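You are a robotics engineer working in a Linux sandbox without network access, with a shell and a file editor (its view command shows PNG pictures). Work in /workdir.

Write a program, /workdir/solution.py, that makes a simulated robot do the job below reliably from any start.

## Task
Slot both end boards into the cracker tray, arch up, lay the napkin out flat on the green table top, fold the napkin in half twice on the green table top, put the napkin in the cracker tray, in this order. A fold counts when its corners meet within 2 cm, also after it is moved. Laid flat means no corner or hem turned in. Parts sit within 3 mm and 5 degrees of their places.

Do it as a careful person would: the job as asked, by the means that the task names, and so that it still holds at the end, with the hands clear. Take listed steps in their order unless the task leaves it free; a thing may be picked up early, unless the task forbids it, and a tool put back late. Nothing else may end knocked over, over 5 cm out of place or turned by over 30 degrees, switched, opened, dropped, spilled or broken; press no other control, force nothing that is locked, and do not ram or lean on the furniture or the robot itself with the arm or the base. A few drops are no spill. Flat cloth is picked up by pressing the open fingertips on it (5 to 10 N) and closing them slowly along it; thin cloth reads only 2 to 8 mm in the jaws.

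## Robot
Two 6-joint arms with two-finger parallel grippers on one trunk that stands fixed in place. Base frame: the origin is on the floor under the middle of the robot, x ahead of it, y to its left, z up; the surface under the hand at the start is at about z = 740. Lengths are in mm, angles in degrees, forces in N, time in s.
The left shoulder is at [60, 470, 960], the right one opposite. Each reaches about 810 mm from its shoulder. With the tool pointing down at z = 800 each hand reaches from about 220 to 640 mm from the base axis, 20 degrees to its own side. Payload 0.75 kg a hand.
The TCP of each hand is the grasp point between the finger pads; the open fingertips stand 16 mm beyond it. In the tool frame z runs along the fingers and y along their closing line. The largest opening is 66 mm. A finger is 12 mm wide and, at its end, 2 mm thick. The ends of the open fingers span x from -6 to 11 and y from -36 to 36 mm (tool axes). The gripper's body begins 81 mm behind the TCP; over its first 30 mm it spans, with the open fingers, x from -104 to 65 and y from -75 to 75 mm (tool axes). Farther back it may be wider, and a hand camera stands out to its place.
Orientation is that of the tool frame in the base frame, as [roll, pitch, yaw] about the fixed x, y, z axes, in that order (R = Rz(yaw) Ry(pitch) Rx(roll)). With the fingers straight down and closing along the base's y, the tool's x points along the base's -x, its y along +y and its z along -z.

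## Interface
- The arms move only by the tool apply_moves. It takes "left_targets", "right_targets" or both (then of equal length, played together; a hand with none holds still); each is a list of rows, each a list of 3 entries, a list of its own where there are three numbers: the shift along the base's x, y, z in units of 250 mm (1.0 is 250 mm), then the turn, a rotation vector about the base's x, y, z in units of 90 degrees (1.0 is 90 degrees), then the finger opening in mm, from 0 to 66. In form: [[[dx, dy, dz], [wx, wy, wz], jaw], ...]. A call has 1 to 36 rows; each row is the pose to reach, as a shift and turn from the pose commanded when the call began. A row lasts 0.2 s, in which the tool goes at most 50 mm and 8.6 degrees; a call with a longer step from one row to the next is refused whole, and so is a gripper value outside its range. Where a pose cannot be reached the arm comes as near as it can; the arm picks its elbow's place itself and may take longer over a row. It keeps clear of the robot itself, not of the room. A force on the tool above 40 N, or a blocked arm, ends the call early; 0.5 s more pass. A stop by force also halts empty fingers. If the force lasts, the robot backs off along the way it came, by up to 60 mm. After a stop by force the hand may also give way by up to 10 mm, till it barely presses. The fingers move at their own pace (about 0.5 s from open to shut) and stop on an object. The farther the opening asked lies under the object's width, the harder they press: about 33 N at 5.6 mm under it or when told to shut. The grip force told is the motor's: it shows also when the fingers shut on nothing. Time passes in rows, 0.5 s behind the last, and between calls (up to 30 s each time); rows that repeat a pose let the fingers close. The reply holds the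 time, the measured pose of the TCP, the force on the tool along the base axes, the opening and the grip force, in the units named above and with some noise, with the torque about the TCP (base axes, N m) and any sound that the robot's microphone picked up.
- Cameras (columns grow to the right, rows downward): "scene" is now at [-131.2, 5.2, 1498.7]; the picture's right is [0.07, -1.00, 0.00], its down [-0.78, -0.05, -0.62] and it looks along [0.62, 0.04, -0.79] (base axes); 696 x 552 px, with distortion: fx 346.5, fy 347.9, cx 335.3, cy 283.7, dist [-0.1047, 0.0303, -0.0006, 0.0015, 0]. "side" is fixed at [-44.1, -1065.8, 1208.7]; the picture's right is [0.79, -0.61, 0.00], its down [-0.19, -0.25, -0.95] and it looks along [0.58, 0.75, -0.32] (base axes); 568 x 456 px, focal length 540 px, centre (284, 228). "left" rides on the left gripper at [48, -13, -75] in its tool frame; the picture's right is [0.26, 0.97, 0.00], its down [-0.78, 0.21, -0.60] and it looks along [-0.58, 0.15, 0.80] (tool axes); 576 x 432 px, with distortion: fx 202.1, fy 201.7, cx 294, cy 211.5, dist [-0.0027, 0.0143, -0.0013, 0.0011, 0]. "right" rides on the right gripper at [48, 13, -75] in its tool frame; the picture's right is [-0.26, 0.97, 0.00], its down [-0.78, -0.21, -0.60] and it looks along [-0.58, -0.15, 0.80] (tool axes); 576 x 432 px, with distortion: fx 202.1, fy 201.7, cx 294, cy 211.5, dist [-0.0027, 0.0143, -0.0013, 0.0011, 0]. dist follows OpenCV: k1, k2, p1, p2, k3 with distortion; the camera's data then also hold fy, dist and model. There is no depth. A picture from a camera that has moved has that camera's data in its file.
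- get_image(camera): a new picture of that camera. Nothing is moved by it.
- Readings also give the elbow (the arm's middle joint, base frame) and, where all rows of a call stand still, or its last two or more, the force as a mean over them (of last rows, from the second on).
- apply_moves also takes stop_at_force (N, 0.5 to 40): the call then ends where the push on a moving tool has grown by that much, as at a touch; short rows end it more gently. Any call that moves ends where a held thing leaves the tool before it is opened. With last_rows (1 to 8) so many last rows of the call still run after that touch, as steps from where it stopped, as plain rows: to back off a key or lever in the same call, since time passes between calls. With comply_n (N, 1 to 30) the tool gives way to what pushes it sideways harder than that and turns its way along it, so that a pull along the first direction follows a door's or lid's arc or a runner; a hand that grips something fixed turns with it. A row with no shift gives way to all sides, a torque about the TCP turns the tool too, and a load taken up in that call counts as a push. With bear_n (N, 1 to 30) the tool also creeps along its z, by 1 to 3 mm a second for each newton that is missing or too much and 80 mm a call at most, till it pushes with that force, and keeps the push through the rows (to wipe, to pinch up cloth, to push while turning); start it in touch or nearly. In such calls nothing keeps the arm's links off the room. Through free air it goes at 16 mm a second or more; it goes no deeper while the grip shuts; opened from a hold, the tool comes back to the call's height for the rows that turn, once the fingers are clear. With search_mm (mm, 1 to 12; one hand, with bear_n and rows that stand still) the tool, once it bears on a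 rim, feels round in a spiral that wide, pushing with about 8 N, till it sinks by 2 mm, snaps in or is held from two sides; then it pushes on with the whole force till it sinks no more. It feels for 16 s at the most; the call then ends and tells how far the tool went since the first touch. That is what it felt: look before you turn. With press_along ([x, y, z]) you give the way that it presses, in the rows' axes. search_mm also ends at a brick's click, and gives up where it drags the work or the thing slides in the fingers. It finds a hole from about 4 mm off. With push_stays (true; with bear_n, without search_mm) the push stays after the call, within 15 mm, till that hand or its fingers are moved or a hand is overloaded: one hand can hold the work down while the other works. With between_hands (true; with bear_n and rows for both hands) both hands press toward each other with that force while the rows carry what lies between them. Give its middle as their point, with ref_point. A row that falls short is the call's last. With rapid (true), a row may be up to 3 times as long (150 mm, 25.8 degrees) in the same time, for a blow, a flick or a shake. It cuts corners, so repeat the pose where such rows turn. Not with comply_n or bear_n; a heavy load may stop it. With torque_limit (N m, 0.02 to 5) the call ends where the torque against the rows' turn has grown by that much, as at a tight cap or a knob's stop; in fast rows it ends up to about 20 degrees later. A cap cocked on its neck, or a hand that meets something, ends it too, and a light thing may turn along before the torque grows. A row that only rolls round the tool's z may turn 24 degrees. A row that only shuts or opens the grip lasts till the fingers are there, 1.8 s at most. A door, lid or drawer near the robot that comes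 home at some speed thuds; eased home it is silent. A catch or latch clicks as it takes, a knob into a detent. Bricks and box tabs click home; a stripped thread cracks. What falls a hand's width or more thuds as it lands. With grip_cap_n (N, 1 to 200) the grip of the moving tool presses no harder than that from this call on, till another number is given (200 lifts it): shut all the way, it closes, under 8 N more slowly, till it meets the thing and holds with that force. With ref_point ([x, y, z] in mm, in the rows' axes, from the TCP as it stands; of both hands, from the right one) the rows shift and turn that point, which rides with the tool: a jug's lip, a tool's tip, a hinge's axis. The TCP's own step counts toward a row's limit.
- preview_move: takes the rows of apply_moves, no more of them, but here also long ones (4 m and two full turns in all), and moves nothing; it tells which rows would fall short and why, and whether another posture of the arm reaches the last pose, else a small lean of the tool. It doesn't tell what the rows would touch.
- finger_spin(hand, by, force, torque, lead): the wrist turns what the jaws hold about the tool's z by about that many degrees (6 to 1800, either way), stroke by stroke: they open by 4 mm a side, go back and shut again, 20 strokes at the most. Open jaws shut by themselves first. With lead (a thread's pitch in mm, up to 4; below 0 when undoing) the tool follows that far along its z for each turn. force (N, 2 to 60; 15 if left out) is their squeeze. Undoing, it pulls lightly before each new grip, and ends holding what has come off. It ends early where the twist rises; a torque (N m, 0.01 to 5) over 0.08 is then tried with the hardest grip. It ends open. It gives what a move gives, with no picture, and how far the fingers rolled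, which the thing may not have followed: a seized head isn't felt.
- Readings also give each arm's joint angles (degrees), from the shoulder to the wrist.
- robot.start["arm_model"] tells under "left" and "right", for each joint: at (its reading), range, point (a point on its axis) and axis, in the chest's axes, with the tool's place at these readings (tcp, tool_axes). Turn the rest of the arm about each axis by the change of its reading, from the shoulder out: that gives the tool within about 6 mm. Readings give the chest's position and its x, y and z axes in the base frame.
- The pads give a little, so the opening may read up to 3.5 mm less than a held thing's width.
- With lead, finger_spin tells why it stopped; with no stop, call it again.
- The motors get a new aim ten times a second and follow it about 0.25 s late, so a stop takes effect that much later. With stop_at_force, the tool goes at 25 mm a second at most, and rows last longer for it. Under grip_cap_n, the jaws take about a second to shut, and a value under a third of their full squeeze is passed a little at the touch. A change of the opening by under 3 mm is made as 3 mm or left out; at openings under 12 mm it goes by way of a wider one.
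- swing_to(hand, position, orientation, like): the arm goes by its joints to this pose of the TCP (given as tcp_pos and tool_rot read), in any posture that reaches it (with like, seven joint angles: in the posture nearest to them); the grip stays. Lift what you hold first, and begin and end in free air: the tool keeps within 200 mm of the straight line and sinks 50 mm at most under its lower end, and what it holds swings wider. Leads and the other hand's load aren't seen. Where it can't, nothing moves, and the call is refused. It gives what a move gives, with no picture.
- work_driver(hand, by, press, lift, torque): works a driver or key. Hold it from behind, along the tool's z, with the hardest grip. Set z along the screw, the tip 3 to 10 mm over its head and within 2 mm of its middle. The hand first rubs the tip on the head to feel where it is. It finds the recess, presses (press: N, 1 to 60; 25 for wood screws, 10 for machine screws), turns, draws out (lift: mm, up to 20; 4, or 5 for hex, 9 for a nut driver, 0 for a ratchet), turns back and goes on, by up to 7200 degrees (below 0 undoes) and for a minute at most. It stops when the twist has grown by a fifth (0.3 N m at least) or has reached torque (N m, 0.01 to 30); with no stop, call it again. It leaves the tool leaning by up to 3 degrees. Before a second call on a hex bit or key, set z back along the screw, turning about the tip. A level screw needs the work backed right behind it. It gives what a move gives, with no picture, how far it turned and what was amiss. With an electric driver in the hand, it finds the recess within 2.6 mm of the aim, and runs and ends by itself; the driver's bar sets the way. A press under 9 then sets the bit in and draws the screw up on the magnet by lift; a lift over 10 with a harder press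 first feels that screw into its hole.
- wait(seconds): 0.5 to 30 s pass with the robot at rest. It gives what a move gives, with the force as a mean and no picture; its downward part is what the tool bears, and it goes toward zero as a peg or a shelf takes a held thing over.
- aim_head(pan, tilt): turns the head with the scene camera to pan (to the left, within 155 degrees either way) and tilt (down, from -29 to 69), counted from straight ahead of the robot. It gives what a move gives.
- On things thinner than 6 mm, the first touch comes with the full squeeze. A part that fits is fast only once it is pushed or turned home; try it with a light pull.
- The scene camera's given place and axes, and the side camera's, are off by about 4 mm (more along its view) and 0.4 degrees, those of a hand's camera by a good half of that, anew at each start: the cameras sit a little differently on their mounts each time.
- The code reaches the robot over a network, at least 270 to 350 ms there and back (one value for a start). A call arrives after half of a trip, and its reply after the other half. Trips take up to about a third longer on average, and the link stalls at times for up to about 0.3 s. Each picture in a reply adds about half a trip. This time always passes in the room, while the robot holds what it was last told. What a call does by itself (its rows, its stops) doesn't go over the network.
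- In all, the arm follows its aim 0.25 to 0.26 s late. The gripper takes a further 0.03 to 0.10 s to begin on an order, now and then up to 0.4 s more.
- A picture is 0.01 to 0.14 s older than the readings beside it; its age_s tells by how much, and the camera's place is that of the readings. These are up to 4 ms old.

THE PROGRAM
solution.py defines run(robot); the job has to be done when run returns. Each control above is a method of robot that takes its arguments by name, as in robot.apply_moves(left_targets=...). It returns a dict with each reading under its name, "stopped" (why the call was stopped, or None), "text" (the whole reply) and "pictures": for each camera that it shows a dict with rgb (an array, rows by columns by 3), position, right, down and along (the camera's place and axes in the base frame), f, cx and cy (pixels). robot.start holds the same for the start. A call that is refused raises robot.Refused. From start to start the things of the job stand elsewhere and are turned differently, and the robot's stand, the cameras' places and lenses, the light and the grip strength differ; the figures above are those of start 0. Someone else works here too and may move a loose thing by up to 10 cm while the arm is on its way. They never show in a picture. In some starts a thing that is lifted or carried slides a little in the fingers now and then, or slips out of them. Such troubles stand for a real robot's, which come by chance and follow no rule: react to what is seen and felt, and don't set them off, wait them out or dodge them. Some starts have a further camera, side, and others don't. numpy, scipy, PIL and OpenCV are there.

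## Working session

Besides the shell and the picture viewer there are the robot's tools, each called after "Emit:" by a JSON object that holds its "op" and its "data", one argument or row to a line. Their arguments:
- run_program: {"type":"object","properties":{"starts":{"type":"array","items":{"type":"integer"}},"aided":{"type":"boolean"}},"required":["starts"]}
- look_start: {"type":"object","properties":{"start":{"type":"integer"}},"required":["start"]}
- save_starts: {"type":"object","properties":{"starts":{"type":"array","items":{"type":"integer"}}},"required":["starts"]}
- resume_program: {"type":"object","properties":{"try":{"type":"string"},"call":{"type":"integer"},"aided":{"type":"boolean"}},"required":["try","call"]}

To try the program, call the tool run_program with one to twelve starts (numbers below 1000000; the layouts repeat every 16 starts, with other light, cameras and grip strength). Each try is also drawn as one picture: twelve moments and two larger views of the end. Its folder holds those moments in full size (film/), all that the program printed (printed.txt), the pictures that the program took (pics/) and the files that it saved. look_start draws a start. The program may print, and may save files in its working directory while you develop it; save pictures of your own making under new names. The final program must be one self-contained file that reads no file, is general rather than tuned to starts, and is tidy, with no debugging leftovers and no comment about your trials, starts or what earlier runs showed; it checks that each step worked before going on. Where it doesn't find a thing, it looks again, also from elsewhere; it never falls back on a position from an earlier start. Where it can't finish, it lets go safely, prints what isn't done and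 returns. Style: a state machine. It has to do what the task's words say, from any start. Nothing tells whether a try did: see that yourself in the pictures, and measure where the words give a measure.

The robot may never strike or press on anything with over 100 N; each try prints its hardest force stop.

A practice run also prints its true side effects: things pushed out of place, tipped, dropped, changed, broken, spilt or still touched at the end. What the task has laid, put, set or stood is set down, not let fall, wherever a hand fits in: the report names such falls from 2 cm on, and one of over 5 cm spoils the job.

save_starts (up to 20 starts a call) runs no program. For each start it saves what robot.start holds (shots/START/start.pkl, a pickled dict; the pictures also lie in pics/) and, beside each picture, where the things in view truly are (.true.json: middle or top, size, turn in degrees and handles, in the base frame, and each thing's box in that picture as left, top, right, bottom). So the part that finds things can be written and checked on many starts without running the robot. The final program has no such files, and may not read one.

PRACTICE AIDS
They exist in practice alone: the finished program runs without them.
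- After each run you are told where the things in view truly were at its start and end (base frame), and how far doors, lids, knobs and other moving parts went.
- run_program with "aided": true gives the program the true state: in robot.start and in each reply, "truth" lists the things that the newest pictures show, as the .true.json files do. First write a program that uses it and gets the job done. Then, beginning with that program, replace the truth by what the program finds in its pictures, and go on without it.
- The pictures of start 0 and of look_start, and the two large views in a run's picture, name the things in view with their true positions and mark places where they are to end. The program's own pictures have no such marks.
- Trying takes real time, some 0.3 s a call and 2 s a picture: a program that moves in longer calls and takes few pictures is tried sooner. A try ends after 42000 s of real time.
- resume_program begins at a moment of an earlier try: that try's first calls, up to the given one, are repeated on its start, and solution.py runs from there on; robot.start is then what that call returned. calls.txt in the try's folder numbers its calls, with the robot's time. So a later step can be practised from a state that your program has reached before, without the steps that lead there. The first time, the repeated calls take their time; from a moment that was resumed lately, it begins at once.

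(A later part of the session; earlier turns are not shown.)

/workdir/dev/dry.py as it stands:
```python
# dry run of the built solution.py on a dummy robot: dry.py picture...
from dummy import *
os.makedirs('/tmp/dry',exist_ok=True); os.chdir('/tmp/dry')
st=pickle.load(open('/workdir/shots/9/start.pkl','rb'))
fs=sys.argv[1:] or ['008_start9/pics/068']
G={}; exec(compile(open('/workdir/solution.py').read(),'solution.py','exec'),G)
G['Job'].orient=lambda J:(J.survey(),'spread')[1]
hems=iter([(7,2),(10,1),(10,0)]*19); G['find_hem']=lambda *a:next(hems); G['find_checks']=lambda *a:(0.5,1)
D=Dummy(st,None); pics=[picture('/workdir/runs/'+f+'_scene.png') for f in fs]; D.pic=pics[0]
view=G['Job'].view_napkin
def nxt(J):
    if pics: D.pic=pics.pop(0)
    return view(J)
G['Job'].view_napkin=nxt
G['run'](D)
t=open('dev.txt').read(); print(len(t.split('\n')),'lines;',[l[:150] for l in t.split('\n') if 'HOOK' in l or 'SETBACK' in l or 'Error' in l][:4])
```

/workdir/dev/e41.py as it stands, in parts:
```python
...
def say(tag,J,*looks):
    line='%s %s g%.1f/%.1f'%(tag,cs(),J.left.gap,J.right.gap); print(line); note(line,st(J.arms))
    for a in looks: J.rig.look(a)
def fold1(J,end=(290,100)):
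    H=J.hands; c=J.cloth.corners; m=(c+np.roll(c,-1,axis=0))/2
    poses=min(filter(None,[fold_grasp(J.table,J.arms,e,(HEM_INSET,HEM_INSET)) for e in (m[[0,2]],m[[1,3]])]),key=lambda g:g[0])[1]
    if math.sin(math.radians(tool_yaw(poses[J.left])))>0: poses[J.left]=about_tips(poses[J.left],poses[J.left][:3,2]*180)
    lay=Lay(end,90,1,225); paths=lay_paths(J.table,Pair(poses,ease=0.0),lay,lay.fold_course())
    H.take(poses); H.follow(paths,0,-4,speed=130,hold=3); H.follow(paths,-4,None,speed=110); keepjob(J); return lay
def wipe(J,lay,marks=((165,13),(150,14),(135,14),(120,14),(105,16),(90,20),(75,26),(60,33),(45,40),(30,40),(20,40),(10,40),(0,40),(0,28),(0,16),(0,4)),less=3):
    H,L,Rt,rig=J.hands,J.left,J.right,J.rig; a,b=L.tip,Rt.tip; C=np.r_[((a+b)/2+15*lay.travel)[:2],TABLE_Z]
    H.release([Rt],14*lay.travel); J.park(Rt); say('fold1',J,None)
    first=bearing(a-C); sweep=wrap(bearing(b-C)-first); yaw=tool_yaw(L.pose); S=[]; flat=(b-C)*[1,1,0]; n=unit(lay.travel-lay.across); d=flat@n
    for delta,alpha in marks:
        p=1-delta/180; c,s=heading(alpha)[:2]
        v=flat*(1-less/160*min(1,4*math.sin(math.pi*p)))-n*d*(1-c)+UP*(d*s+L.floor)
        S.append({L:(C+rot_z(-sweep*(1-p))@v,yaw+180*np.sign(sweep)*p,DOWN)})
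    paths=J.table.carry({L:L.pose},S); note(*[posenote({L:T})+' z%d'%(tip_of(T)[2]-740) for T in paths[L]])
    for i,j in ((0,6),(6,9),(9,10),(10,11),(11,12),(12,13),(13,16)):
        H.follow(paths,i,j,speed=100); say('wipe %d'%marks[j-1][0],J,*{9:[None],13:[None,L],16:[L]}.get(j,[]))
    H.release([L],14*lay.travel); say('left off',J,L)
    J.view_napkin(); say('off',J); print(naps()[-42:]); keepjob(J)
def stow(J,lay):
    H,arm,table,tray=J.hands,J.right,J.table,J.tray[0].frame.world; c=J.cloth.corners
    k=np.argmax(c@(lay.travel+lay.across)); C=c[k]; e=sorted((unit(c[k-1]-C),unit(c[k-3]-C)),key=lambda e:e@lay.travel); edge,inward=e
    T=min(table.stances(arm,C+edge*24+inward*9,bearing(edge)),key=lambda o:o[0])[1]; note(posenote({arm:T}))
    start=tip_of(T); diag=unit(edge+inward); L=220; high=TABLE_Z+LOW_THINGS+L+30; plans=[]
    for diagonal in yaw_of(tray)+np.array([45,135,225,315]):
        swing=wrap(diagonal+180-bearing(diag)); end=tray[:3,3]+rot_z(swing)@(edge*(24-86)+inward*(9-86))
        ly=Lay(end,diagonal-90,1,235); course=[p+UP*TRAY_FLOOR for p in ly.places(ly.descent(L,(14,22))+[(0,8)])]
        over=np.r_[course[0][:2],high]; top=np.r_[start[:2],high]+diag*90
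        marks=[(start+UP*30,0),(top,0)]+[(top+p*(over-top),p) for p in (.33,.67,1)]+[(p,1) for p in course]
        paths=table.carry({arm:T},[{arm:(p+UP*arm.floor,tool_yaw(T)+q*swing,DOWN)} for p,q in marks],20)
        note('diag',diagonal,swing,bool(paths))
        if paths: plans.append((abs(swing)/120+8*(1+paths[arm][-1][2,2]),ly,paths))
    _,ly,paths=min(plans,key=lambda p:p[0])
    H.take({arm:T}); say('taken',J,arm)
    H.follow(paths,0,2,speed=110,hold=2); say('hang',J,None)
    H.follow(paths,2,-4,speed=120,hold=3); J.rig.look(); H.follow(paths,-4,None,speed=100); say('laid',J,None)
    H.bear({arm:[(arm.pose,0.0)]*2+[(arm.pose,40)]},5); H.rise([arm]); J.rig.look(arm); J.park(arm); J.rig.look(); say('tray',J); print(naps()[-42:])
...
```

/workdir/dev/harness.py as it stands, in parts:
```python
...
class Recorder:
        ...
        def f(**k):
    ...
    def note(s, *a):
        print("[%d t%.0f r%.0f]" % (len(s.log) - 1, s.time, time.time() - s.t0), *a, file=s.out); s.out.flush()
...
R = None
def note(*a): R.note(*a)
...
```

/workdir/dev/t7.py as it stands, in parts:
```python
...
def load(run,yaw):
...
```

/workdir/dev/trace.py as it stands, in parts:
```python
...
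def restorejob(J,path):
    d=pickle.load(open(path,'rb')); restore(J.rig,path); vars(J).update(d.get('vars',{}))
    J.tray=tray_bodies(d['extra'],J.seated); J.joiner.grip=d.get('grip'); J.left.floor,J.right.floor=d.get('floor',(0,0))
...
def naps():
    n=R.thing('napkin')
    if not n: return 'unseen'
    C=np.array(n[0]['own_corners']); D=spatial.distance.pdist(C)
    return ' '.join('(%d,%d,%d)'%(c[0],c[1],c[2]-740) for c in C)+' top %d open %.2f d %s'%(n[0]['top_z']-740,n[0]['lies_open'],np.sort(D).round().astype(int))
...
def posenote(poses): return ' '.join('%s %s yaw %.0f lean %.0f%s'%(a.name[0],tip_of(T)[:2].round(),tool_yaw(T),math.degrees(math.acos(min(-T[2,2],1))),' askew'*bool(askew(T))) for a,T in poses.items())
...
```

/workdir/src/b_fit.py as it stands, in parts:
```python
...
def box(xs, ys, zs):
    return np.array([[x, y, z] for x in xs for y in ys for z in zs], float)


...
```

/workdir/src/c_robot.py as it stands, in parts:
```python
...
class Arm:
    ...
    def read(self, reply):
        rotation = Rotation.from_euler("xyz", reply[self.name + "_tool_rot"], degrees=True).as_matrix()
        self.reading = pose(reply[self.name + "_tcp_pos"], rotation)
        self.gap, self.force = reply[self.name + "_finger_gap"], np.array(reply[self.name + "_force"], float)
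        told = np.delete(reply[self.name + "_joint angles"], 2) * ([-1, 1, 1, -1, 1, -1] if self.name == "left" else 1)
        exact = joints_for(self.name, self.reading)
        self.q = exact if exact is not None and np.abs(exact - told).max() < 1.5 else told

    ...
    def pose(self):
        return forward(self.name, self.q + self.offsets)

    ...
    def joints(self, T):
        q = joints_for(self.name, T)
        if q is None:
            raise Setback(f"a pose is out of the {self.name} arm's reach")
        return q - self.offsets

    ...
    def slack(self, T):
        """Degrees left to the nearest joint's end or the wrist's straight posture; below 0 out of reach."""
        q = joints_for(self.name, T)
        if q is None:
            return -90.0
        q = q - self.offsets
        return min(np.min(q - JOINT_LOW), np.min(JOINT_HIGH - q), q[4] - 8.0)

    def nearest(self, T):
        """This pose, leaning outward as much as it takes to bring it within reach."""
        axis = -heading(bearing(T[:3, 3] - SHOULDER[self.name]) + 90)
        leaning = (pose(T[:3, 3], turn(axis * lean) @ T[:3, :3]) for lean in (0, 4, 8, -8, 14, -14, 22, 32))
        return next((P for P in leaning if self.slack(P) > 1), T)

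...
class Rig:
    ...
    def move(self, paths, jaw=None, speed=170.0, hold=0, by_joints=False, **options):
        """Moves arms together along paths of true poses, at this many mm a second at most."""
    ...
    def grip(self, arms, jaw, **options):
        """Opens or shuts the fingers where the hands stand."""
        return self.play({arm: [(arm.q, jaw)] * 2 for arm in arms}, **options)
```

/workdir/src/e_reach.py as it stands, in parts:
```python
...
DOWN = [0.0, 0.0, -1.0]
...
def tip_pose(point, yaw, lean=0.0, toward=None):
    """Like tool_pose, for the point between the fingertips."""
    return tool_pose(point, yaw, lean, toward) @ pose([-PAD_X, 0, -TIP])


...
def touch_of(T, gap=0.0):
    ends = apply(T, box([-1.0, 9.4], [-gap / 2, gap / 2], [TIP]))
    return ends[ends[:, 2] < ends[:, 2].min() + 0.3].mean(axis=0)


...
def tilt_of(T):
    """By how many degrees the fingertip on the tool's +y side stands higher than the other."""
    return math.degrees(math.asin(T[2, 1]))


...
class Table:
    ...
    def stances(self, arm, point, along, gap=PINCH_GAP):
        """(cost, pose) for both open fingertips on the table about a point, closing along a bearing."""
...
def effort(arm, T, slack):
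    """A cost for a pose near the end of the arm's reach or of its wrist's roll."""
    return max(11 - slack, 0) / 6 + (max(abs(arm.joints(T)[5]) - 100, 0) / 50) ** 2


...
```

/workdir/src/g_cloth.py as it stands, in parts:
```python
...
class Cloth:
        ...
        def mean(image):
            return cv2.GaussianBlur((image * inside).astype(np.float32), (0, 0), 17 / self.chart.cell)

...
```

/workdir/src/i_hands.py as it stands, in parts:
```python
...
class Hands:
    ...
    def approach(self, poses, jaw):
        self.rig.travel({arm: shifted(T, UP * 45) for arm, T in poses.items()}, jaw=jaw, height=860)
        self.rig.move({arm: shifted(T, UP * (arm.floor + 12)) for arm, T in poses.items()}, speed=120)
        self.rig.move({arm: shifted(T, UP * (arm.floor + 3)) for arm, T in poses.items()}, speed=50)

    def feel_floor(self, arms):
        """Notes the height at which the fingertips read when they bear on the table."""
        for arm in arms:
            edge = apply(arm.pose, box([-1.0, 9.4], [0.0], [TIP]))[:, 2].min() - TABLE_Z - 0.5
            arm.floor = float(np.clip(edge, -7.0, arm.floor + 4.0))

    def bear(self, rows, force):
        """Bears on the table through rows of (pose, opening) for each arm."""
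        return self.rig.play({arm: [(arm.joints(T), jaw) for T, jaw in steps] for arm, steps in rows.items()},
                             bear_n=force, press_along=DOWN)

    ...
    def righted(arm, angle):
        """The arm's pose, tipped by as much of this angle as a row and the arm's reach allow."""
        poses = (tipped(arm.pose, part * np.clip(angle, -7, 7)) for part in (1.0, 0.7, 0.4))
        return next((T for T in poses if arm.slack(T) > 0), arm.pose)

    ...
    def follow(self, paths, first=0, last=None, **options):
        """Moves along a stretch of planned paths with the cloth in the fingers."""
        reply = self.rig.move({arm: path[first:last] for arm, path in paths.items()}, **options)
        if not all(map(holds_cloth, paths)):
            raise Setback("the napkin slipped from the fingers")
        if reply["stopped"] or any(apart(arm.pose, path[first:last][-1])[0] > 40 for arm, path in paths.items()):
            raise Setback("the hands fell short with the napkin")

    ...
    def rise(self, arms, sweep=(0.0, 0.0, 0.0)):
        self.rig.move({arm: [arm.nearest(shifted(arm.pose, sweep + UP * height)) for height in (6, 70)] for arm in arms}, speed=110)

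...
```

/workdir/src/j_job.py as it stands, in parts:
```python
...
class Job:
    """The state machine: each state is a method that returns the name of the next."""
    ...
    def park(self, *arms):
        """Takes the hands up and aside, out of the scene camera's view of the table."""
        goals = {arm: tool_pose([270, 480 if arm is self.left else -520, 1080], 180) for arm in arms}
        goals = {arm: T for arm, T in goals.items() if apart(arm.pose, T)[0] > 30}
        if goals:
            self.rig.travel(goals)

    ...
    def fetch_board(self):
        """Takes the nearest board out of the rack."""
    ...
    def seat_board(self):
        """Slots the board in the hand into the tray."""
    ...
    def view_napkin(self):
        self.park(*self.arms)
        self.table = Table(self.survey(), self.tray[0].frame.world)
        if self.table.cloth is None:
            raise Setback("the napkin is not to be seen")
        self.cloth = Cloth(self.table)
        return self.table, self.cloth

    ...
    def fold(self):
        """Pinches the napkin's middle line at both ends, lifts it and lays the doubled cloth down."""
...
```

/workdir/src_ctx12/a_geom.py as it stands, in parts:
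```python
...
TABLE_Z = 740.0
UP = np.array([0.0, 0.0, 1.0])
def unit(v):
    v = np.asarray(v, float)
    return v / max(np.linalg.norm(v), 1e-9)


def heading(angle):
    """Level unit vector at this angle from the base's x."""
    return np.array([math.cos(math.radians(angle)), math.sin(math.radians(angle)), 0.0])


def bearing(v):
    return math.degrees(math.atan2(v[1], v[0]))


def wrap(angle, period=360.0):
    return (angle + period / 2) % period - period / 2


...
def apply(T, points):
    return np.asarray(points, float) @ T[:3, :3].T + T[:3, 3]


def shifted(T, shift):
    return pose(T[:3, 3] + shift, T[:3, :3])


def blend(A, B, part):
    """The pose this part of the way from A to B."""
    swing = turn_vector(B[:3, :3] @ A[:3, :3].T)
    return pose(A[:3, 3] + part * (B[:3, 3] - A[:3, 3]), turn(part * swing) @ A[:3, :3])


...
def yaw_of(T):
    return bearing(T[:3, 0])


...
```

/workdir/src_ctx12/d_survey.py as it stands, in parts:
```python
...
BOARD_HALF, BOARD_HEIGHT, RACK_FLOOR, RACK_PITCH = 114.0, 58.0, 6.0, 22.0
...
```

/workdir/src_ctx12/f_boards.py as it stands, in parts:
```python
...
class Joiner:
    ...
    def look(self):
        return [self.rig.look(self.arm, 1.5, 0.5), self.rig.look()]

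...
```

```bash
cd /workdir; python3 - <<'E'
s=open('/workdir/dev/e41.py').read()
a=s.index('def stow(')
s=s[:a].replace("for i,j in ((0,6),(6,9),(9,10),(10,11),(11,12),(12,13),(13,16)):","for i,j in ((0,13),(13,16)):").replace(",*{9:[None],13:[None,L],16:[L]}.get(j,[]))",")")
open('/workdir/dev/fold.py','w').write(s)
E
cat > dev/e42.py <<'E'
def twist(J,arm,centre,angle,shift=np.zeros(3),force=4,level=TABLE_Z):
    H=J.hands; found=[]
    for yaw in range(0,360,15):
        A,B=(tip_pose(np.r_[centre[:2],level]+p*shift,yaw+p*angle) for p in (0,1))
        s=min(arm.slack(blend(A,B,p)) for p in (0,.5,1))
        if s>3 and abs(arm.joints(A)[5]-arm.joints(B)[5])<abs(angle)+30: found.append((effort(arm,A,s)+effort(arm,B,s),A,B))
    _,A,B=min(found,key=lambda f:f[0]); H.approach({arm:A},66); H.bear({arm:[(arm.pose,66)]*3},force)
    H.bear({arm:[(H.righted(arm,-1.3*tilt_of(arm.pose)),66)]*2},force); say('pressed',J)
    J.rig.move({arm:shifted(B,UP*(arm.pose[2,3]-A[2,3]))},speed=80,hold=1,bear_n=force,press_along=DOWN); H.rise([arm]); say('twisted',J,arm)
def across(J,arm,tip,out,depth=25,force=8):
    H=J.hands; T=min((o for o in J.table.stances(arm,tip-out*12,bearing(out)+90,66) if o[1][:3,0]@out>0),key=lambda o:o[0])[1]; note(posenote({arm:T}))
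    H.approach({arm:T},66); H.bear({arm:[(arm.pose,66)]*3},force); J.rig.look(arm)
    P=H.righted(arm,-1.3*tilt_of(arm.pose)); d=(tip-out*depth-touch_of(arm.pose))*[1,1,0]
    H.bear({arm:[(shifted(P,d*p),66) for p in (0,.33,.67,1,1)]},force); say('funnel',J,arm); note('miss',touch_of(arm.pose)-tip+out*depth,tilt_of(arm.pose))
    H.bear({arm:[(arm.pose,0.0)]},force); H.feel_floor([arm]); say('shut',J,arm)
    H.follow({arm:[shifted(arm.pose,UP*25)]},speed=80); say('lifted',J,arm,None)
def haul(J,arm,marks,tray):
    """marks: (n,t,height,yaw) in the tray's frame, n into the tray from the left"""
    H=J.hands; b=-90+wrap(yaw_of(tray),90); n,t=heading(b),heading(b+90); o=np.r_[tray[:2,3],TABLE_Z]
    path=[tip_pose(o+a*n+c*t+UP*(h+arm.floor),b+y) for a,c,h,y in marks]; path=[arm.nearest(T) for T in path]
    for k in range(len(path)):
        H.follow({arm:path},k,k+1,speed=90); say('haul %d'%k,J,*([None] if k in (1,2,3) else []))
    J.rig.look(arm); J.rig.grip([arm],22); J.rig.move({arm:[shifted(arm.pose,UP*h) for h in (15,80)]},speed=80); say('free',J,arm); J.park(arm); say('tray',J,None); print(naps()[-48:])
def trial(J):
    arm=J.right; tray=J.tray[0].frame.world; c=J.cloth.corners; mid=c.mean(0)
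    twist(J,arm,mid,-45,np.array([25,0,0])); J.view_napkin(); print(naps()[-48:]); c=J.cloth.corners; k=c[:,1].argmin()
    across(J,arm,c[k],unit(c[k]-c[k-2]))
    haul(J,arm,[(-190,-25,55,0),(-140,-22,82,5),(-70,-5,82,15),(0,20,68,25),(50,45,40,30),(76,66,12,35)],tray)
def experiment(R):
    J=Job(R); restorejob(J,'/workdir/runs/026_start0/state_59.pkl')
    if R.truth is not None or R.time>10:
        for k in range(2): J.fetch_board(); J.seat_board()
    J.view_napkin(); lay=fold1(J); wipe(J,lay); trial(J)
E
./build.sh dev/trace.py dev/lab.py dev/fold.py dev/e42.py; cd dev; python3 dry.py 026_start0/pics/078 058_start0/pics/115 058_start0/pics/115 | cut -c1-100; cut -c1-200 /tmp/dry/dev.txt | tail -12; cat ../src/f_boards.py
```

```text
2478 solution.py
fold1 (460,271,1) (553,-64,1) (555,-66,6) (466,269,1) g2.0/16.0
wipe 0 (460,271,1) (553,-64,1) (555,-66,6) (466,269,1) g2.0/16.0
wipe 0 (460,271,1) (553,-64,1) (555,-66,6) (466,269,1) g2.0/16.0
left off (460,271,1) (553,-64,1) (555,-66,6) (466,269,1) g16.0/16.0
off (460,271,1) (553,-64,1) (555,-66,6) (466,269,1) g16.0/16.0
unseen
pressed (460,271,1) (553,-64,1) (555,-66,6) (466,269,1) g16.0/66.0
twisted (460,271,1) (553,-64,1) (555,-66,6) (466,269,1) g16.0/66.0
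unseen
funnel (460,271,1) (553,-64,1) (555,-66,6) (466,269,1) g16.0/66.0
shut (460,271,1) (553,-64,1) (555,-66,6) (466,269,1) g16.0/2.0
lifted (460,271,1) (553,-64,1) (555,-66,6) (466,269,1) g16.0/2.0
haul 0 (460,271,1) (553,-64,1) (555,-66,6) (466,269,1) g16.0/2.0
haul 1 (460,271,1) (553,-64,1) (555,-66,6) (466,269,1) g16.0/2.0
haul 2 (460,271,1) (553,-64,1) (555,-66,6) (466,269,1) g16.0/2.0
haul 3 (460,271,1) (553,-64,1) (555,-66,6) (466,269,1) g16.0/2.0
haul 4 (460,271,1) (553,-64,1) (555,-66,6) (466,269,1) g16.0/2.0
haul 5 (460,271,1) (553,-64,1) (555,-66,6) (466,269,1) g16.0/2.0
free (460,271,1) (553,-64,1) (555,-66,6) (466,269,1) g16.0/22.0
tray (460,271,1) (553,-64,1) (555,-66,6) (466,269,1) g16.0/22.0
unseen
calls 58 sim 103 real 3
44 lines; []
[45 t88 r3] follow r tip [ 417. -208.  829.] F [0. 0. 0.] gap 2.0 fl 7.0 unseen
[45 t88 r3] haul 1 (460,271,1) (553,-64,1) (555,-66,6) (466,269,1) g16.0/2.0 l tip [ 266.  480. 1064.] F [0. 0. 0.] gap 16.0 fl 4.0 r tip [ 417. -208.  829.] F [0. 0. 0.] gap 2.0 fl 7.0
[47 t89 r3] follow r tip [ 424. -279.  829.] F [0. 0. 0.] gap 2.0 fl 7.0 unseen
[47 t89 r3] haul 2 (460,271,1) (553,-64,1) (555,-66,6) (466,269,1) g16.0/2.0 l tip [ 266.  480. 1064.] F [0. 0. 0.] gap 16.0 fl 4.0 r tip [ 424. -279.  829.] F [0. 0. 0.] gap 2.0 fl 7.0
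[49 t91 r3] follow r tip [ 439. -352.  815.] F [0. 0. 0.] gap 2.0 fl 7.0 unseen
[49 t91 r3] haul 3 (460,271,1) (553,-64,1) (555,-66,6) (466,269,1) g16.0/2.0 l tip [ 266.  480. 1064.] F [0. 0. 0.] gap 16.0 fl 4.0 r tip [ 439. -352.  815.] F [0. 0. 0.] gap 2.0 fl 7.0
[51 t93 r3] follow r tip [ 457. -405.  787.] F [0. 0. 0.] gap 2.0 fl 7.0 unseen
[51 t93 r3] haul 4 (460,271,1) (553,-64,1) (555,-66,6) (466,269,1) g16.0/2.0 l tip [ 266.  480. 1064.] F [0. 0. 0.] gap 16.0 fl 4.0 r tip [ 457. -405.  787.] F [0. 0. 0.] gap 2.0 fl 7.0
[52 t94 r3] follow r tip [ 474. -434.  759.] F [0. 0. 0.] gap 2.0 fl 7.0 unseen
[52 t94 r3] haul 5 (460,271,1) (553,-64,1) (555,-66,6) (466,269,1) g16.0/2.0 l tip [ 266.  480. 1064.] F [0. 0. 0.] gap 16.0 fl 4.0 r tip [ 474. -434.  759.] F [0. 0. 0.] gap 2.0 fl 7.0
[55 t97 r3] free (460,271,1) (553,-64,1) (555,-66,6) (466,269,1) g16.0/22.0 l tip [ 266.  480. 1064.] F [0. 0. 0.] gap 16.0 fl 4.0 r tip [ 474. -434.  839.] F [0. 0. 0.] gap 22.0 fl 7.0
[57 t103 r3] tray (460,271,1) (553,-64,1) (555,-66,6) (466,269,1) g16.0/22.0 l tip [ 266.  480. 1064.] F [0. 0. 0.] gap 16.0 fl 4.0 r tip [ 266. -520. 1064.] F [0. 0. 0.] gap 22.0 fl 7.0


# ---------------------------------------------------------------- the end boards

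GRIP_Z, BOARD_JAW, SLOT_DEPTH, CARRY_LIFT = BOARD_HEIGHT - 13, 30.0, WALL_TOP - TRAY_FLOOR, 84.0
GRIPS = [(yaw, lean, along) for yaw in (0, 180) for lean in (30, 35, 20, 10, 0) for along in (0, -15, 15, -30, 30, -42, 42)]


def board_grip(yaw, lean, along):
    """The tool on a board's top edge, in the board's axes."""
    return tool_pose([along, 0, GRIP_Z], yaw, lean) @ pose([-PAD_X, 0, 0])


def keeps_clear(T, gap, bodies, margin=4.0):
    points = apply(T, hand_points(gap))
    low = points[points[:, 2] < PLATFORM_TOP + 6]
    return not np.any(low[:, 0] < PLATFORM_X + 6) and all(body.clearance(points) > margin for body in bodies)


def ease(arm, T, heights):
    """A cost that grows toward the end of the arm's reach at a pose and these heights over it; inf beyond."""
    slack = min(arm.slack(shifted(T, UP * height)) for height in heights)
    return np.inf if slack < 2 else (max(9 - slack, 0) / 4) ** 2


def tipped_poses(arm, board, grip, height):
    """(cost, tool pose, degrees) for a grip on a board that is tipped toward the robot about this height."""
    pivot = pose(UP * height)
    for tipped in (0, 4, 8, 12, 18, 26):
        T = board @ pivot @ pose(rotation=rot_x(tipped)) @ inverse(pivot) @ grip
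        cost = ease(arm, T, (0, 45)) + (tipped / 6) ** 2 + 8 * (tipped > 8)
        if cost < np.inf:
            yield cost, T, tipped
        if cost < 0.5:
            return


def ways_to_take(arm, board, others, grips=GRIPS):
    """(cost, tool pose, opening, grip) for a board in the rack."""
    found = []
    for yaw, lean, along in grips:
        grip = board_grip(yaw, lean, along)
        for cost, T, tipped in tipped_poses(arm, board, grip, 25):
            if keeps_clear(T, BOARD_JAW, others):
                found.append((cost + ((lean - 30) / 25) ** 2 + (along / 40) ** 2, T, BOARD_JAW + 0.7 * tipped, grip))
    return sorted(found, key=lambda way: way[0])


def ways_to_seat(arm, start, grip, tray, side):
    """(cost, the board's pose in the tray's axes) for a board held with this grip, coming from the start pose."""
    found = []
    for half_turn in (0, 180):
        seat = slot_pose(side) @ pose(rotation=rot_z(half_turn))
        T = tray[0].frame.world @ seat @ grip
        cost = ease(arm, T, (0, CARRY_LIFT))
        if cost < np.inf and keeps_clear(T, BOARD_JAW, tray):
            roll = arm.joints(T)[5]
            found.append((cost + (max(abs(roll) - 110, 0) / 50) ** 2 + abs(roll - arm.joints(start)[5]) / 150, seat))
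    return sorted(found, key=lambda way: way[0])


def plan_fetch(arm, rack, tray, side):
    """The best (tool pose, opening) that takes the rack's nearest board so that it can go into this slot."""
    plans = []
    for cost, T, jaw, grip in ways_to_take(arm, rack[1].frame.world, rack[2:] + tray)[:30]:
        plans += [(cost + way[0], T, jaw) for way in ways_to_seat(arm, T, grip, tray, side)[:1]]
    if not plans:
        raise Setback("the board is out of reach")
    return min(plans, key=lambda plan: plan[0])[1:]


def plan_pull(arm, rack, grip, tray, table, before):
    """The least (move in its own axes, tool pose) that brings the rack within easy reach, after the moves before."""
    home, options = rack[0].frame.world, []
    outline = np.array([[x, y, 0] for x in np.linspace(-118, 118, 9) for y in (-40, 40)])
    walls = Body(Solid([box([-125, 125], [-128, 128], [-50, 50])]), tray[0].frame)
    margin = min(walls.clearance(apply(home, outline)) - 1, 10)
    tallest = max(table.at(table.height, apply(home, outline)).max(), TABLE_Z + LOW_THINGS)
    for shift, swing in itertools.product((0, 10, 20, 30, 38, 55, 75), (0, -7, 7, -14, 14, -21, 21)):
        move = pose([0, -shift, 0], rot_z(swing))
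        T, (distance, angle) = home @ move, apart(before @ move, pose())
        held = min(tipped_poses(arm, T @ rack[1].frame.local, grip, 8), key=lambda way: way[0], default=None)
        if (held is None or walls.clearance(apply(T, outline)) < margin
                or table.at(table.height, apply(T, outline)).max() > tallest):
            continue
        cost = 0.5 * held[0] + 3 * (shift != 0 or swing != 0) + (distance / 25) ** 2 + (angle / 15) ** 2
        cost += 30 * (distance > 42 or angle > 24)
        if len(rack) == 3:
            ways = ways_to_take(arm, T @ rack[2].frame.guess, tray, GRIPS[::3])
            cost += ways[0][0] if ways else 60
        options.append((cost, move, held[1]))
    return min(options, key=lambda option: option[0])[1:] if options else (pose(), None)


class Joiner:
    """Moves boards from the rack into the tray with one hand, watching with its camera and the scene camera."""

    def __init__(self, rig, arm):
        self.rig, self.arm = rig, arm
        self.drift, self.grip = np.eye(4), None

    def look(self):
        return [self.rig.look(self.arm, 1.5, 0.5), self.rig.look()]

    def measure(self, shots, bodies, others=()):
        """Fits bodies to the pictures and notes how far the hand truly is from its reading; returns the agreements."""
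        scores = fit(shots, bodies, others, outline=(9, 5), edge=(3, 2, 1.5))
        self.drift = self.arm.pose @ inverse(shots[0].hand.world)
        return scores

    def go(self, path, **options):
        return self.rig.move({self.arm: [self.drift @ T for T in path]}, **options)

    def back_off(self):
        self.rig.grip([self.arm], BOARD_JAW)
        self.rig.move({self.arm: self.arm.nearest(shifted(self.arm.pose, UP * 55))}, speed=110)
        self.grip = None

    def holds(self):
        return 5.0 < self.arm.gap < 13.0

    def take(self, rack, T, jaw, tray):
        """Shuts the fingers on the rack's nearest board; returns the rack's bodies as seen from close by."""
        rig, arm = self.rig, self.arm
        on_board = inverse(rack[1].frame.world) @ T
        rig.travel({arm: shifted(T, UP * 45)}, jaw=jaw, height=880)
        rack = rack_bodies(rack[0].frame.world, [np.sign(body.frame.guess[1, 3]) for body in rack[1:]])
        scores = self.measure(self.look(), rack, tray)
        if scores[:, 1].mean() < 0.45:
            raise Setback("the board is not where it was")
        T = rack[1].frame.world @ on_board
        if self.go([shifted(T, UP * 30), T], speed=70, hold=1)["stopped"]:
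            self.back_off()
            raise Setback("the fingers met something on the way to the board")
        rig.settle({arm: self.drift @ T})
        rig.grip([arm], 0.0)
        if not self.holds():
            self.back_off()
            raise Setback("the fingers did not get hold of the board")
        seen = inverse(rack[1].frame.world) @ inverse(self.drift) @ arm.pose
        yaw = 0 if seen[0, 0] > 0 else 180
        lean = math.degrees(math.atan2(seen[0, 2], -seen[2, 2])) * (1 if yaw == 0 else -1)
        self.grip = tool_pose(seen[:3, 3] * [1, 0, 1], yaw, lean)
        return rack

    def pull(self, T):
        """Slides the rack over the table by the board that is held in it."""
        self.go([shifted(inverse(self.drift) @ self.arm.pose, UP * 1.5), shifted(T, UP * 1.5)], speed=45, hold=1)

    def lift(self):
        arm, start = self.arm, self.arm.pose
        self.rig.move({arm: shifted(start, UP * 20)}, speed=50)
        self.rig.move({arm: [arm.nearest(shifted(start, UP * height)) for height in (45, CARRY_LIFT)]}, speed=120)
        if not self.holds():
            raise Setback("the board slipped from the fingers")

    def board_in_hand(self, shots, others):
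        """The held board as the pictures show it: where it was gripped, or else where it has slid to."""
        best, at_pads = (0.0, None), pose(self.grip[:3, 3])
        for drop, tilt in itertools.product((0, 9, -9, 18), (0, 10, -10, 22, -22)):
            slid = inverse(self.grip) @ at_pads @ pose(-UP * drop, rot_y(tilt)) @ inverse(at_pads)
            board = Body(BOARD, Frame(slid, Play([5, 0.3, 4], [0.4, 3, 0.4]), Frame(self.arm.pose)))
            _, score = best_fit(shots, [[board]], others, outline=(9, 5), edge=(3, 2), likeness=board_likeness)
            best = max(best, (score, board.frame.local), key=lambda found: found[0])
            if score > 0.6:
                break
        if best[0] < 0.3:
            raise Setback("the board is not to be seen in the fingers")
        return Body(BOARD, Frame(best[1], Play([4, 0.3, 4], [0.4, 3, 0.4]), shots[0].hand))

    def aim(self, tray, seated):
        """Measures the tray and the board in the hand anew; returns the tray's bodies."""
        shots, tray = self.look(), tray_bodies(tray[0].frame.world, seated)
        board = self.board_in_hand(shots, tray)
        scores = self.measure(shots, tray + [board])
        self.grip = inverse(board.frame.local)
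        if scores[:, 0].max() < 0.5:
            raise Setback("the tray is not where it was")
        return tray

    def seat(self, tray, seat, seated):
        """Enters one end of the board, lays it against the wall, then levels the board and presses it down."""
        def at(height, along=0.0, tilt=0.0):
            return tray[0].frame.world @ seat @ pose([along * end, 0, height], rot_y(tilt * end)) @ self.grip

        rig, arm, end = self.rig, self.arm, np.sign(self.grip[0, 0])
        self.drift = np.eye(4)
        rig.travel({arm: at(SLOT_DEPTH + 20)}, height=TABLE_Z + GRIP_Z + CARRY_LIFT)
        for _ in range(3):
            tray = self.aim(tray, seated)
            goal = self.drift @ at(SLOT_DEPTH + 20)
            if np.dot(apart(arm.pose, goal), [1.0, 2.0]) < 12:
                break
            if not keeps_clear(at(0), BOARD_JAW, tray):
                raise Setback("the board has turned too far in the fingers")
            rig.move({arm: goal}, speed=80)
        self.go([at(SLOT_DEPTH + 12, -2.5, 3.5)], speed=60, hold=1)
        rig.settle({arm: self.drift @ at(SLOT_DEPTH + 12, -2.5, 3.5)}, 1.2)
        way = [at(SLOT_DEPTH - 3, -2.5, 3.5), at(SLOT_DEPTH - 3, 1.8, 3.5), at(SLOT_DEPTH - 12, 1.5)]
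        if not self.go(way, speed=22, hold=1, stop_at_force=22)["stopped"]:
            self.go([at(12, 1.5)], speed=25, stop_at_force=22)
            rig.play({arm: [(arm.q, 0.0)] * 6}, bear_n=9, press_along=DOWN)
        if self.holds() and (inverse(self.drift) @ arm.pose)[2, 3] < at(7)[2, 3]:
            tray = self.aim(tray, seated)
            off = inverse(at(0) @ inverse(self.grip)) @ inverse(self.drift) @ arm.pose @ inverse(self.grip)
            if np.abs(apply(off, box([-BOARD_HALF, BOARD_HALF], [0], [0]))[:, 1:]).max() < 4:
                self.back_off()
                return tray
        rig.move({arm: arm.nearest(shifted(arm.pose, UP * 45))}, speed=70)
        raise Setback("the board did not go into its slot")
```

Emit:
{"op": "resume_program", "data": {
  "try": "026_start0",
  "call": 59,
  "aided": true
}}

```text
start 0: the program ran to its end; ended at 242 s after 45 calls; force stops 0; side effects: tray end1 is still touched; picture: runs/059_start0/film.png
truly, at the start (base frame, mm): cracker tray middle [418.0, -350.0, 761.0], turned -8.0 degrees; end board middle [612.0, -293.0, 775.0], turned -100.0 degrees; end board middle [655.0, -301.0, 775.0], turned -100.0 degrees; napkin middle [425.0, 376.0, 759.0], its own corners [[376.0, 390.0, 740.0], [350.0, 308.0, 741.0], [526.0, 376.0, 741.0], [437.0, 501.0, 741.0]], 28% lying open; green table top top [595.0, 40.0, 740.0], turned -90.0 degrees; cracker tray top [418.0, -350.0, 748.0], turned -8.0 degrees; pineapple pulp bundle middle [365.0, -740.0, 763.0], turned -90.0 degrees; small saucer middle [365.0, -740.0, 748.0], turned -90.0 degrees; juice glass middle [345.0, -855.0, 765.0], turned -90.0 degrees; wooden piston middle [400.0, -635.0, 763.0], turned -90.0 degrees; perforated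 sleeve middle [535.0, -665.0, 775.0], turned -90.0 degrees; juice pan middle [519.0, -815.0, 753.0], turned -90.0 degrees; press frame middle [472.0, -1040.0, 858.0], turned -90.0 degrees
truly, at the end (base frame, mm): cracker tray middle [418.0, -350.0, 761.0], turned -8.0 degrees; end board middle [403.0, -464.0, 777.0], turned -8.0 degrees; end board middle [435.0, -235.0, 816.0], turned -9.0 degrees; napkin middle [449.0, 47.0, 741.0], its own corners [[274.0, 216.0, 741.0], [273.0, -118.0, 741.0], [619.0, -125.0, 745.0], [621.0, 221.0, 741.0]], 99% lying open; green table top top [595.0, 40.0, 740.0], turned -90.0 degrees; cracker tray top [418.0, -350.0, 748.0], turned -8.0 degrees; board rack middle [630.0, -297.0, 749.0], turned -100.0 degrees; wooden piston middle [400.0, -635.0, 763.0], turned -90.0 degrees; perforated sleeve middle [535.0, -665.0, 775.0], turned -90.0 degrees
File "solution.py", line 1285, in seat
    raise Setback("the board did not go into its slot")
<run_path>.Setback: the board did not go into its slot

calls 45 sim 242 real 240
```

```bash
cd /workdir; cut -c1-330 runs/059_start0/dev.txt | tail -40; ls runs/059_start0/pics | grep png | tr '\n' ' '; python3 - <<'E'
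import pickle,numpy as np
L=pickle.load(open('/workdir/runs/059_start0/log.pkl','rb'))
for k,(n,a,r,t) in enumerate(L):
    if k>30 and n=='apply_moves': print(k,len(a['right_targets']),{x:y for x,y in a.items() if 'targets' not in x},r['right_tcp_pos'],r['right_tool_rot'],r['right_force'],r['right_finger_gap'],r['stopped'])
E
```

```text
[17 t193 r101] go err [ 1.7 -1.3 -0. ] [ 0.1 -0.1 -0.1] F [-1.9 -0.8  0.7] gap 9.1
[20 t195 r113] watch [[50.0, 89.0], [90.0, 79.0]] drift [-0.4 -0.1 -0.2] [0.  0.  0.1]
[20 t195 r113]    fit [([420.3, -349.5, 740.0], 172.1), ([405.1, -463.8, 747.4], -8.0)] [array([-0.1,  0. ,  0.2, -0. ,  0.1, -0. ])] true [('crack', [418.0, -350.0, 761.0], -8.0, 0), ('end b', [403.0, -465.0, 777.0], -8.0, 0), ('end b', [655.0, -301.0, 775.0], -100.0, 0)]
[22 t199 r120] seated [('crack', [418.0, -350.0, 761.0], -8.0, 0), ('end b', [403.0, -465.0, 777.0], -8.0, 0), ('end b', [655.0, -301.0, 775.0], -100.0, 0)]
[22 t199 r120] ===== fetch_board
[27 t210 r149] watch [[80.0, 90.0], [98.0, 63.0]] drift [ 0.1  0.1 -0.7] [-0.  -0.2  0. ]
[27 t210 r149]    fit [([636.7, -295.9, 740.0], -100.0), ([658.3, -299.6, 746.0], -100.0)] [] true [('crack', [418.0, -350.0, 761.0], -8.0, 0), ('end b', [403.0, -465.0, 777.0], -8.0, 0), ('end b', [655.0, -301.0, 775.0], -100.0, 0)]
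[28 t213 r154] go err [-1.6 -0.8 -4.5] [-0.1  0.2  0. ] F [0.1 0.3 1.3] gap 30.0
[31 t217 r162] took gap 9.1 F [12.3  1.6  1.1] [ 4.2  0.  42.5] [('crack', [418.0, -350.0, 761.0], -8.0, 0), ('end b', [403.0, -465.0, 777.0], -8.0, 0), ('end b', [656.0, -301.0, 775.0], -100.0, 1)]
[31 t217 r162] plan pull 0.0 0.0
[33 t220 r171] lifted 9.1 [('crack', [418.0, -350.0, 761.0], -8.0, 0), ('end b', [403.0, -465.0, 777.0], -8.0, 0), ('end b', [659.0, -302.0, 862.0], -101.0, 1)]
[33 t220 r171] ===== seat_board
[36 t225 r188] watch [[93.0, 82.0, 55.0], [88.0, 95.0, 93.0]] drift [ 0.1 -0.4 -0.8] [ 0.1  0.1 -0.2]
[36 t225 r188]    fit [([420.4, -348.8, 740.0], 172.0), ([404.7, -463.9, 748.0], 172.0), ([433.2, -234.3, 796.0], -7.8)] [array([ 1.3, -0.3, -0.2, -0.3, -1. ,  0.5])] true [('crack', [418.0, -350.0, 761.0], -8.0, 0), ('end b', [403.0, -465.0, 777.0], -8.0, 0), ('end b', [429.0, -235.0, 825.0], -8.0, 2)]
[37 t228 r192] go err [1.3 0.5 1. ] [ 0.2  0.2 -0. ] F [ 7.8  3.8 -2.5] gap 9.1
[40 t234 r210] go err [ 0.2 -0.5  1.6] [-0.2 -0.   0.2] F [-7.2 -2.8  0.8] gap 9.1
[41 t236 r216] go err [ 0.8 -0.5 -0. ] [ 0.1  0.1 -0. ] F [-0.5  0.1  1.3] gap 9.1
[44 t238 r231] watch [[78.0, 96.0, 84.0], [94.0, 95.0, 59.0]] drift [-0.7  0.1 -1. ] [ 0.   0.1 -0.2]
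[44 t238 r231]    fit [([420.6, -348.3, 740.0], 172.1), ([404.6, -463.4, 748.0], 172.0), ([434.4, -233.6, 743.8], -8.0)] [array([-0.7, -0.1, -0.5,  0.1, -0.2, -0. ])] true [('crack', [418.0, -350.0, 761.0], -8.0, 0), ('end b', [403.0, -464.0, 777.0], -8.0, 0), ('end b', [434.0, -235.0, 777.0], -8.0, 0)]
[45 t242 r240] SETBACK in seat the board did not go into its slot
[45 t242 r240] SETBACK in seat_board the board did not go into its slot
[45 t242 r240] Traceback (most recent call last):
  File "solution.py", line 2205, in run
    try: experiment(R)
         ~~~~~~~~~~^^^
  File "solution.py", line 2477, in experiment
    for k in range(2): J.fetch_board(); J.seat_board()
                                        ~~~~~~~~~~~~^^
  File "solution.py", line 2217, in g
    try: r=f(*a,**k)
           ~^^^^^^^^
  File "solution.py", line 2042, in seat_board
    tray = self.joiner.seat(self.tray, ways[0][1], self.seated)
  File "solution.py", line 2217, in g
    try: r=f(*a,**k)
           ~^^^^^^^^
  File "solution.py", line 1285, in seat
    raise Setback("the board did not go into its slot")
<run_path>.Setback: the board did not go into its slot

082_scene.png 083_scene.png 085_right.png 086_scene.png 095_right.png 096_scene.png 103_right.png 104_scene.png 108_scene.png 110_right.png 111_scene.png 120_right.png 121_scene.png 128_right.png 130_scene.png 31 2 {} [654.3, -303.1, 786.8] [-179.4, -34.3, 80.0] [12.3, 1.6, 1.1] 9.1 None
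32 2 {} [652.0, -302.9, 800.9] [-177.9, -34.1, 79.6] [1.6, 0.7, -4.5] 9.1 None
33 4 {} [657.6, -303.8, 873.6] [179.3, -34.4, 80.3] [-0.3, -0.5, -3.7] 9.1 None
34 19 {} [434.9, -235.7, 841.3] [-178.2, -35.1, 171.2] [-2.0, -0.6, 0.6] 9.1 None
37 2 {} [439.5, -235.4, 840.4] [-179.4, -32.3, 171.7] [7.8, 3.8, -2.5] 9.1 None
38 1 {} [439.3, -236.4, 839.8] [-179.1, -32.2, 171.6] [8.0, 2.7, -2.4] 9.1 None
39 1 {} [438.2, -236.8, 839.8] [-179.1, -31.7, 171.6] [7.5, 2.7, -2.6] 9.1 None
40 9 {'stop_at_force': 22} [437.1, -236.3, 816.9] [-178.9, -35.5, 171.6] [-7.2, -2.8, 0.8] 9.1 None
41 3 {'stop_at_force': 22} [437.7, -236.3, 805.3] [-179.2, -35.7, 171.6] [-0.5, 0.1, 1.3] 9.1 None
42 6 {'bear_n': 9, 'press_along': [0.0, 0.0, -1.0]} [437.8, -236.3, 790.9] [-179.5, -35.8, 171.7] [-5.0, -3.7, 11.8] 9.1 None
45 4 {} [439.1, -237.0, 829.5] [-179.9, -35.8, 171.6] [-0.3, 0.5, -3.3] 9.1 None
```

```bash
cd /workdir; cat dev/p.py; python3 - <<'E'
s=open('/workdir/src/f_boards.py').read()
old="""            if np.abs(apply(off, box([-BOARD_HALF, BOARD_HALF], [0], [0]))[:, 1:]).max() < 4:
"""
new="""            feet = apply(off, box([-BOARD_HALF, BOARD_HALF], [0], [0]))
            if np.abs(feet[:, 1]).max() < 4 and feet[:, 2].max() < 4:
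"""
assert old in s; open('/workdir/src/f_boards.py','w').write(s.replace(old,new))
E
./build.sh dev/trace.py dev/lab.py dev/fold.py dev/e42.py
```

```text
def sub(f,a,b,n=1):
    f='/workdir/src/'+f+('' if f.endswith('.py') else '.py')
    s=open(f).read(); assert s.count(a)>=1,(f,a); assert n!=1 or s.count(a)==1,(f,a,s.count(a)); open(f,'w').write(s.replace(a,b))
def between(f,a,b,new):
    f='/workdir/src/'+f+('' if f.endswith('.py') else '.py')
    s=open(f).read(); i=s.index(a); j=s.index(b,i) if b else len(s); open(f,'w').write(s[:i]+new+s[j:])
2479 solution.py
```

Emit:
{"op": "resume_program", "data": {
  "try": "026_start0",
  "call": 59,
  "aided": true
}}

```text
start 0: the program ran to its end; ended at 374 s after 103 calls; force stops 0; side effects: none; picture: runs/060_start0/film.png
truly, at the start (base frame, mm): cracker tray middle [418.0, -350.0, 761.0], turned -8.0 degrees; end board middle [612.0, -293.0, 775.0], turned -100.0 degrees; end board middle [655.0, -301.0, 775.0], turned -100.0 degrees; napkin middle [425.0, 376.0, 759.0], its own corners [[376.0, 390.0, 740.0], [350.0, 308.0, 741.0], [526.0, 376.0, 741.0], [437.0, 501.0, 741.0]], 28% lying open; green table top top [595.0, 40.0, 740.0], turned -90.0 degrees; cracker tray top [418.0, -350.0, 748.0], turned -8.0 degrees; pineapple pulp bundle middle [365.0, -740.0, 763.0], turned -90.0 degrees; small saucer middle [365.0, -740.0, 748.0], turned -90.0 degrees; juice glass middle [345.0, -855.0, 765.0], turned -90.0 degrees; wooden piston middle [400.0, -635.0, 763.0], turned -90.0 degrees; perforated sleeve middle [535.0, -665.0, 775.0], turned -90.0 degrees; juice pan middle [519.0, -815.0, 753.0], turned -90.0 degrees; press frame middle [472.0, -1040.0, 858.0], turned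 -90.0 degrees
truly, at the end (base frame, mm): cracker tray middle [416.0, -350.0, 761.0], turned -8.0 degrees; end board middle [401.0, -465.0, 777.0], turned -8.0 degrees; end board middle [432.0, -234.0, 777.0], turned -8.0 degrees; napkin middle [442.0, -331.0, 765.0], its own corners [[465.0, -450.0, 760.0], [453.0, -396.0, 749.0], [466.0, -446.0, 752.0], [462.0, -445.0, 750.0]], 19% lying open; green table top top [595.0, 40.0, 740.0], turned -90.0 degrees; cracker tray top [416.0, -350.0, 748.0], turned -8.0 degrees; wooden piston middle [400.0, -635.0, 763.0], turned -90.0 degrees; pineapple pulp bundle middle [365.0, -740.0, 763.0], turned -90.0 degrees; small saucer middle [365.0, -740.0, 748.0], turned -90.0 degrees; perforated sleeve middle [535.0, -665.0, 775.0], turned -90.0 degrees
fold1 (443,271,1) (444,-76,1) (444,-75,8) (447,269,1) g1.9/16.0
wipe 0 (433,-72,4) (444,-76,1) (445,-76,6) (431,-72,3) g1.9/16.0
wipe 0 (438,-77,4) (446,-75,1) (447,-75,3) (436,-76,3) g1.9/16.0
left off (438,-76,4) (445,-75,1) (446,-75,3) (436,-76,3) g16.0/16.0
off (438,-76,4) (445,-75,1) (446,-75,3) (436,-76,3) g16.0/16.0
,3) top 15 open 0.26 d [ 2  2  8  8  9 10]
pressed (438,-75,4) (446,-74,1) (447,-74,3) (436,-75,3) g16.0/65.7
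twisted (383,-104,4) (390,-108,1) (391,-109,4) (381,-103,3) g16.0/65.7
1,-103,3) top 14 open 0.27 d [ 2  3  9  9 10 12]
funnel (383,-103,4) (390,-108,1) (391,-109,4) (382,-102,3) g16.0/65.9
shut (387,-94,14) (392,-97,10) (390,-97,11) (388,-90,4) g16.0/4.2
lifted (388,-93,36) (393,-96,28) (391,-96,33) (389,-89,26) g16.0/3.6
haul 0 (415,-168,68) (418,-172,59) (418,-171,65) (417,-165,58) g16.0/3.6
haul 1 (408,-223,98) (411,-226,89) (411,-226,95) (409,-219,88) g16.0/3.6
haul 2 (418,-294,97) (421,-290,77) (421,-296,94) (419,-290,87) g16.0/3.6
haul 3 (435,-361,80) (436,-355,60) (438,-362,76) (434,-357,70) g16.0/3.6
haul 4 (459,-421,55) (447,-381,10) (461,-420,43) (458,-416,43) g16.0/2.3
haul 5 (472,-445,25) (453,-395,9) (473,-443,13) (471,-440,14) g16.0/2.3
free (465,-450,20) (453,-396,9) (466,-446,12) (462,-445,10) g16.0/22.2
tray (465,-450,20) (453,-396,9) (466,-446,12) (462,-445,10) g16.0/22.2
,-445,10) top 51 open 0.19 d [ 5  9 12 50 52 56]
calls 103 sim 373 real 1284
```

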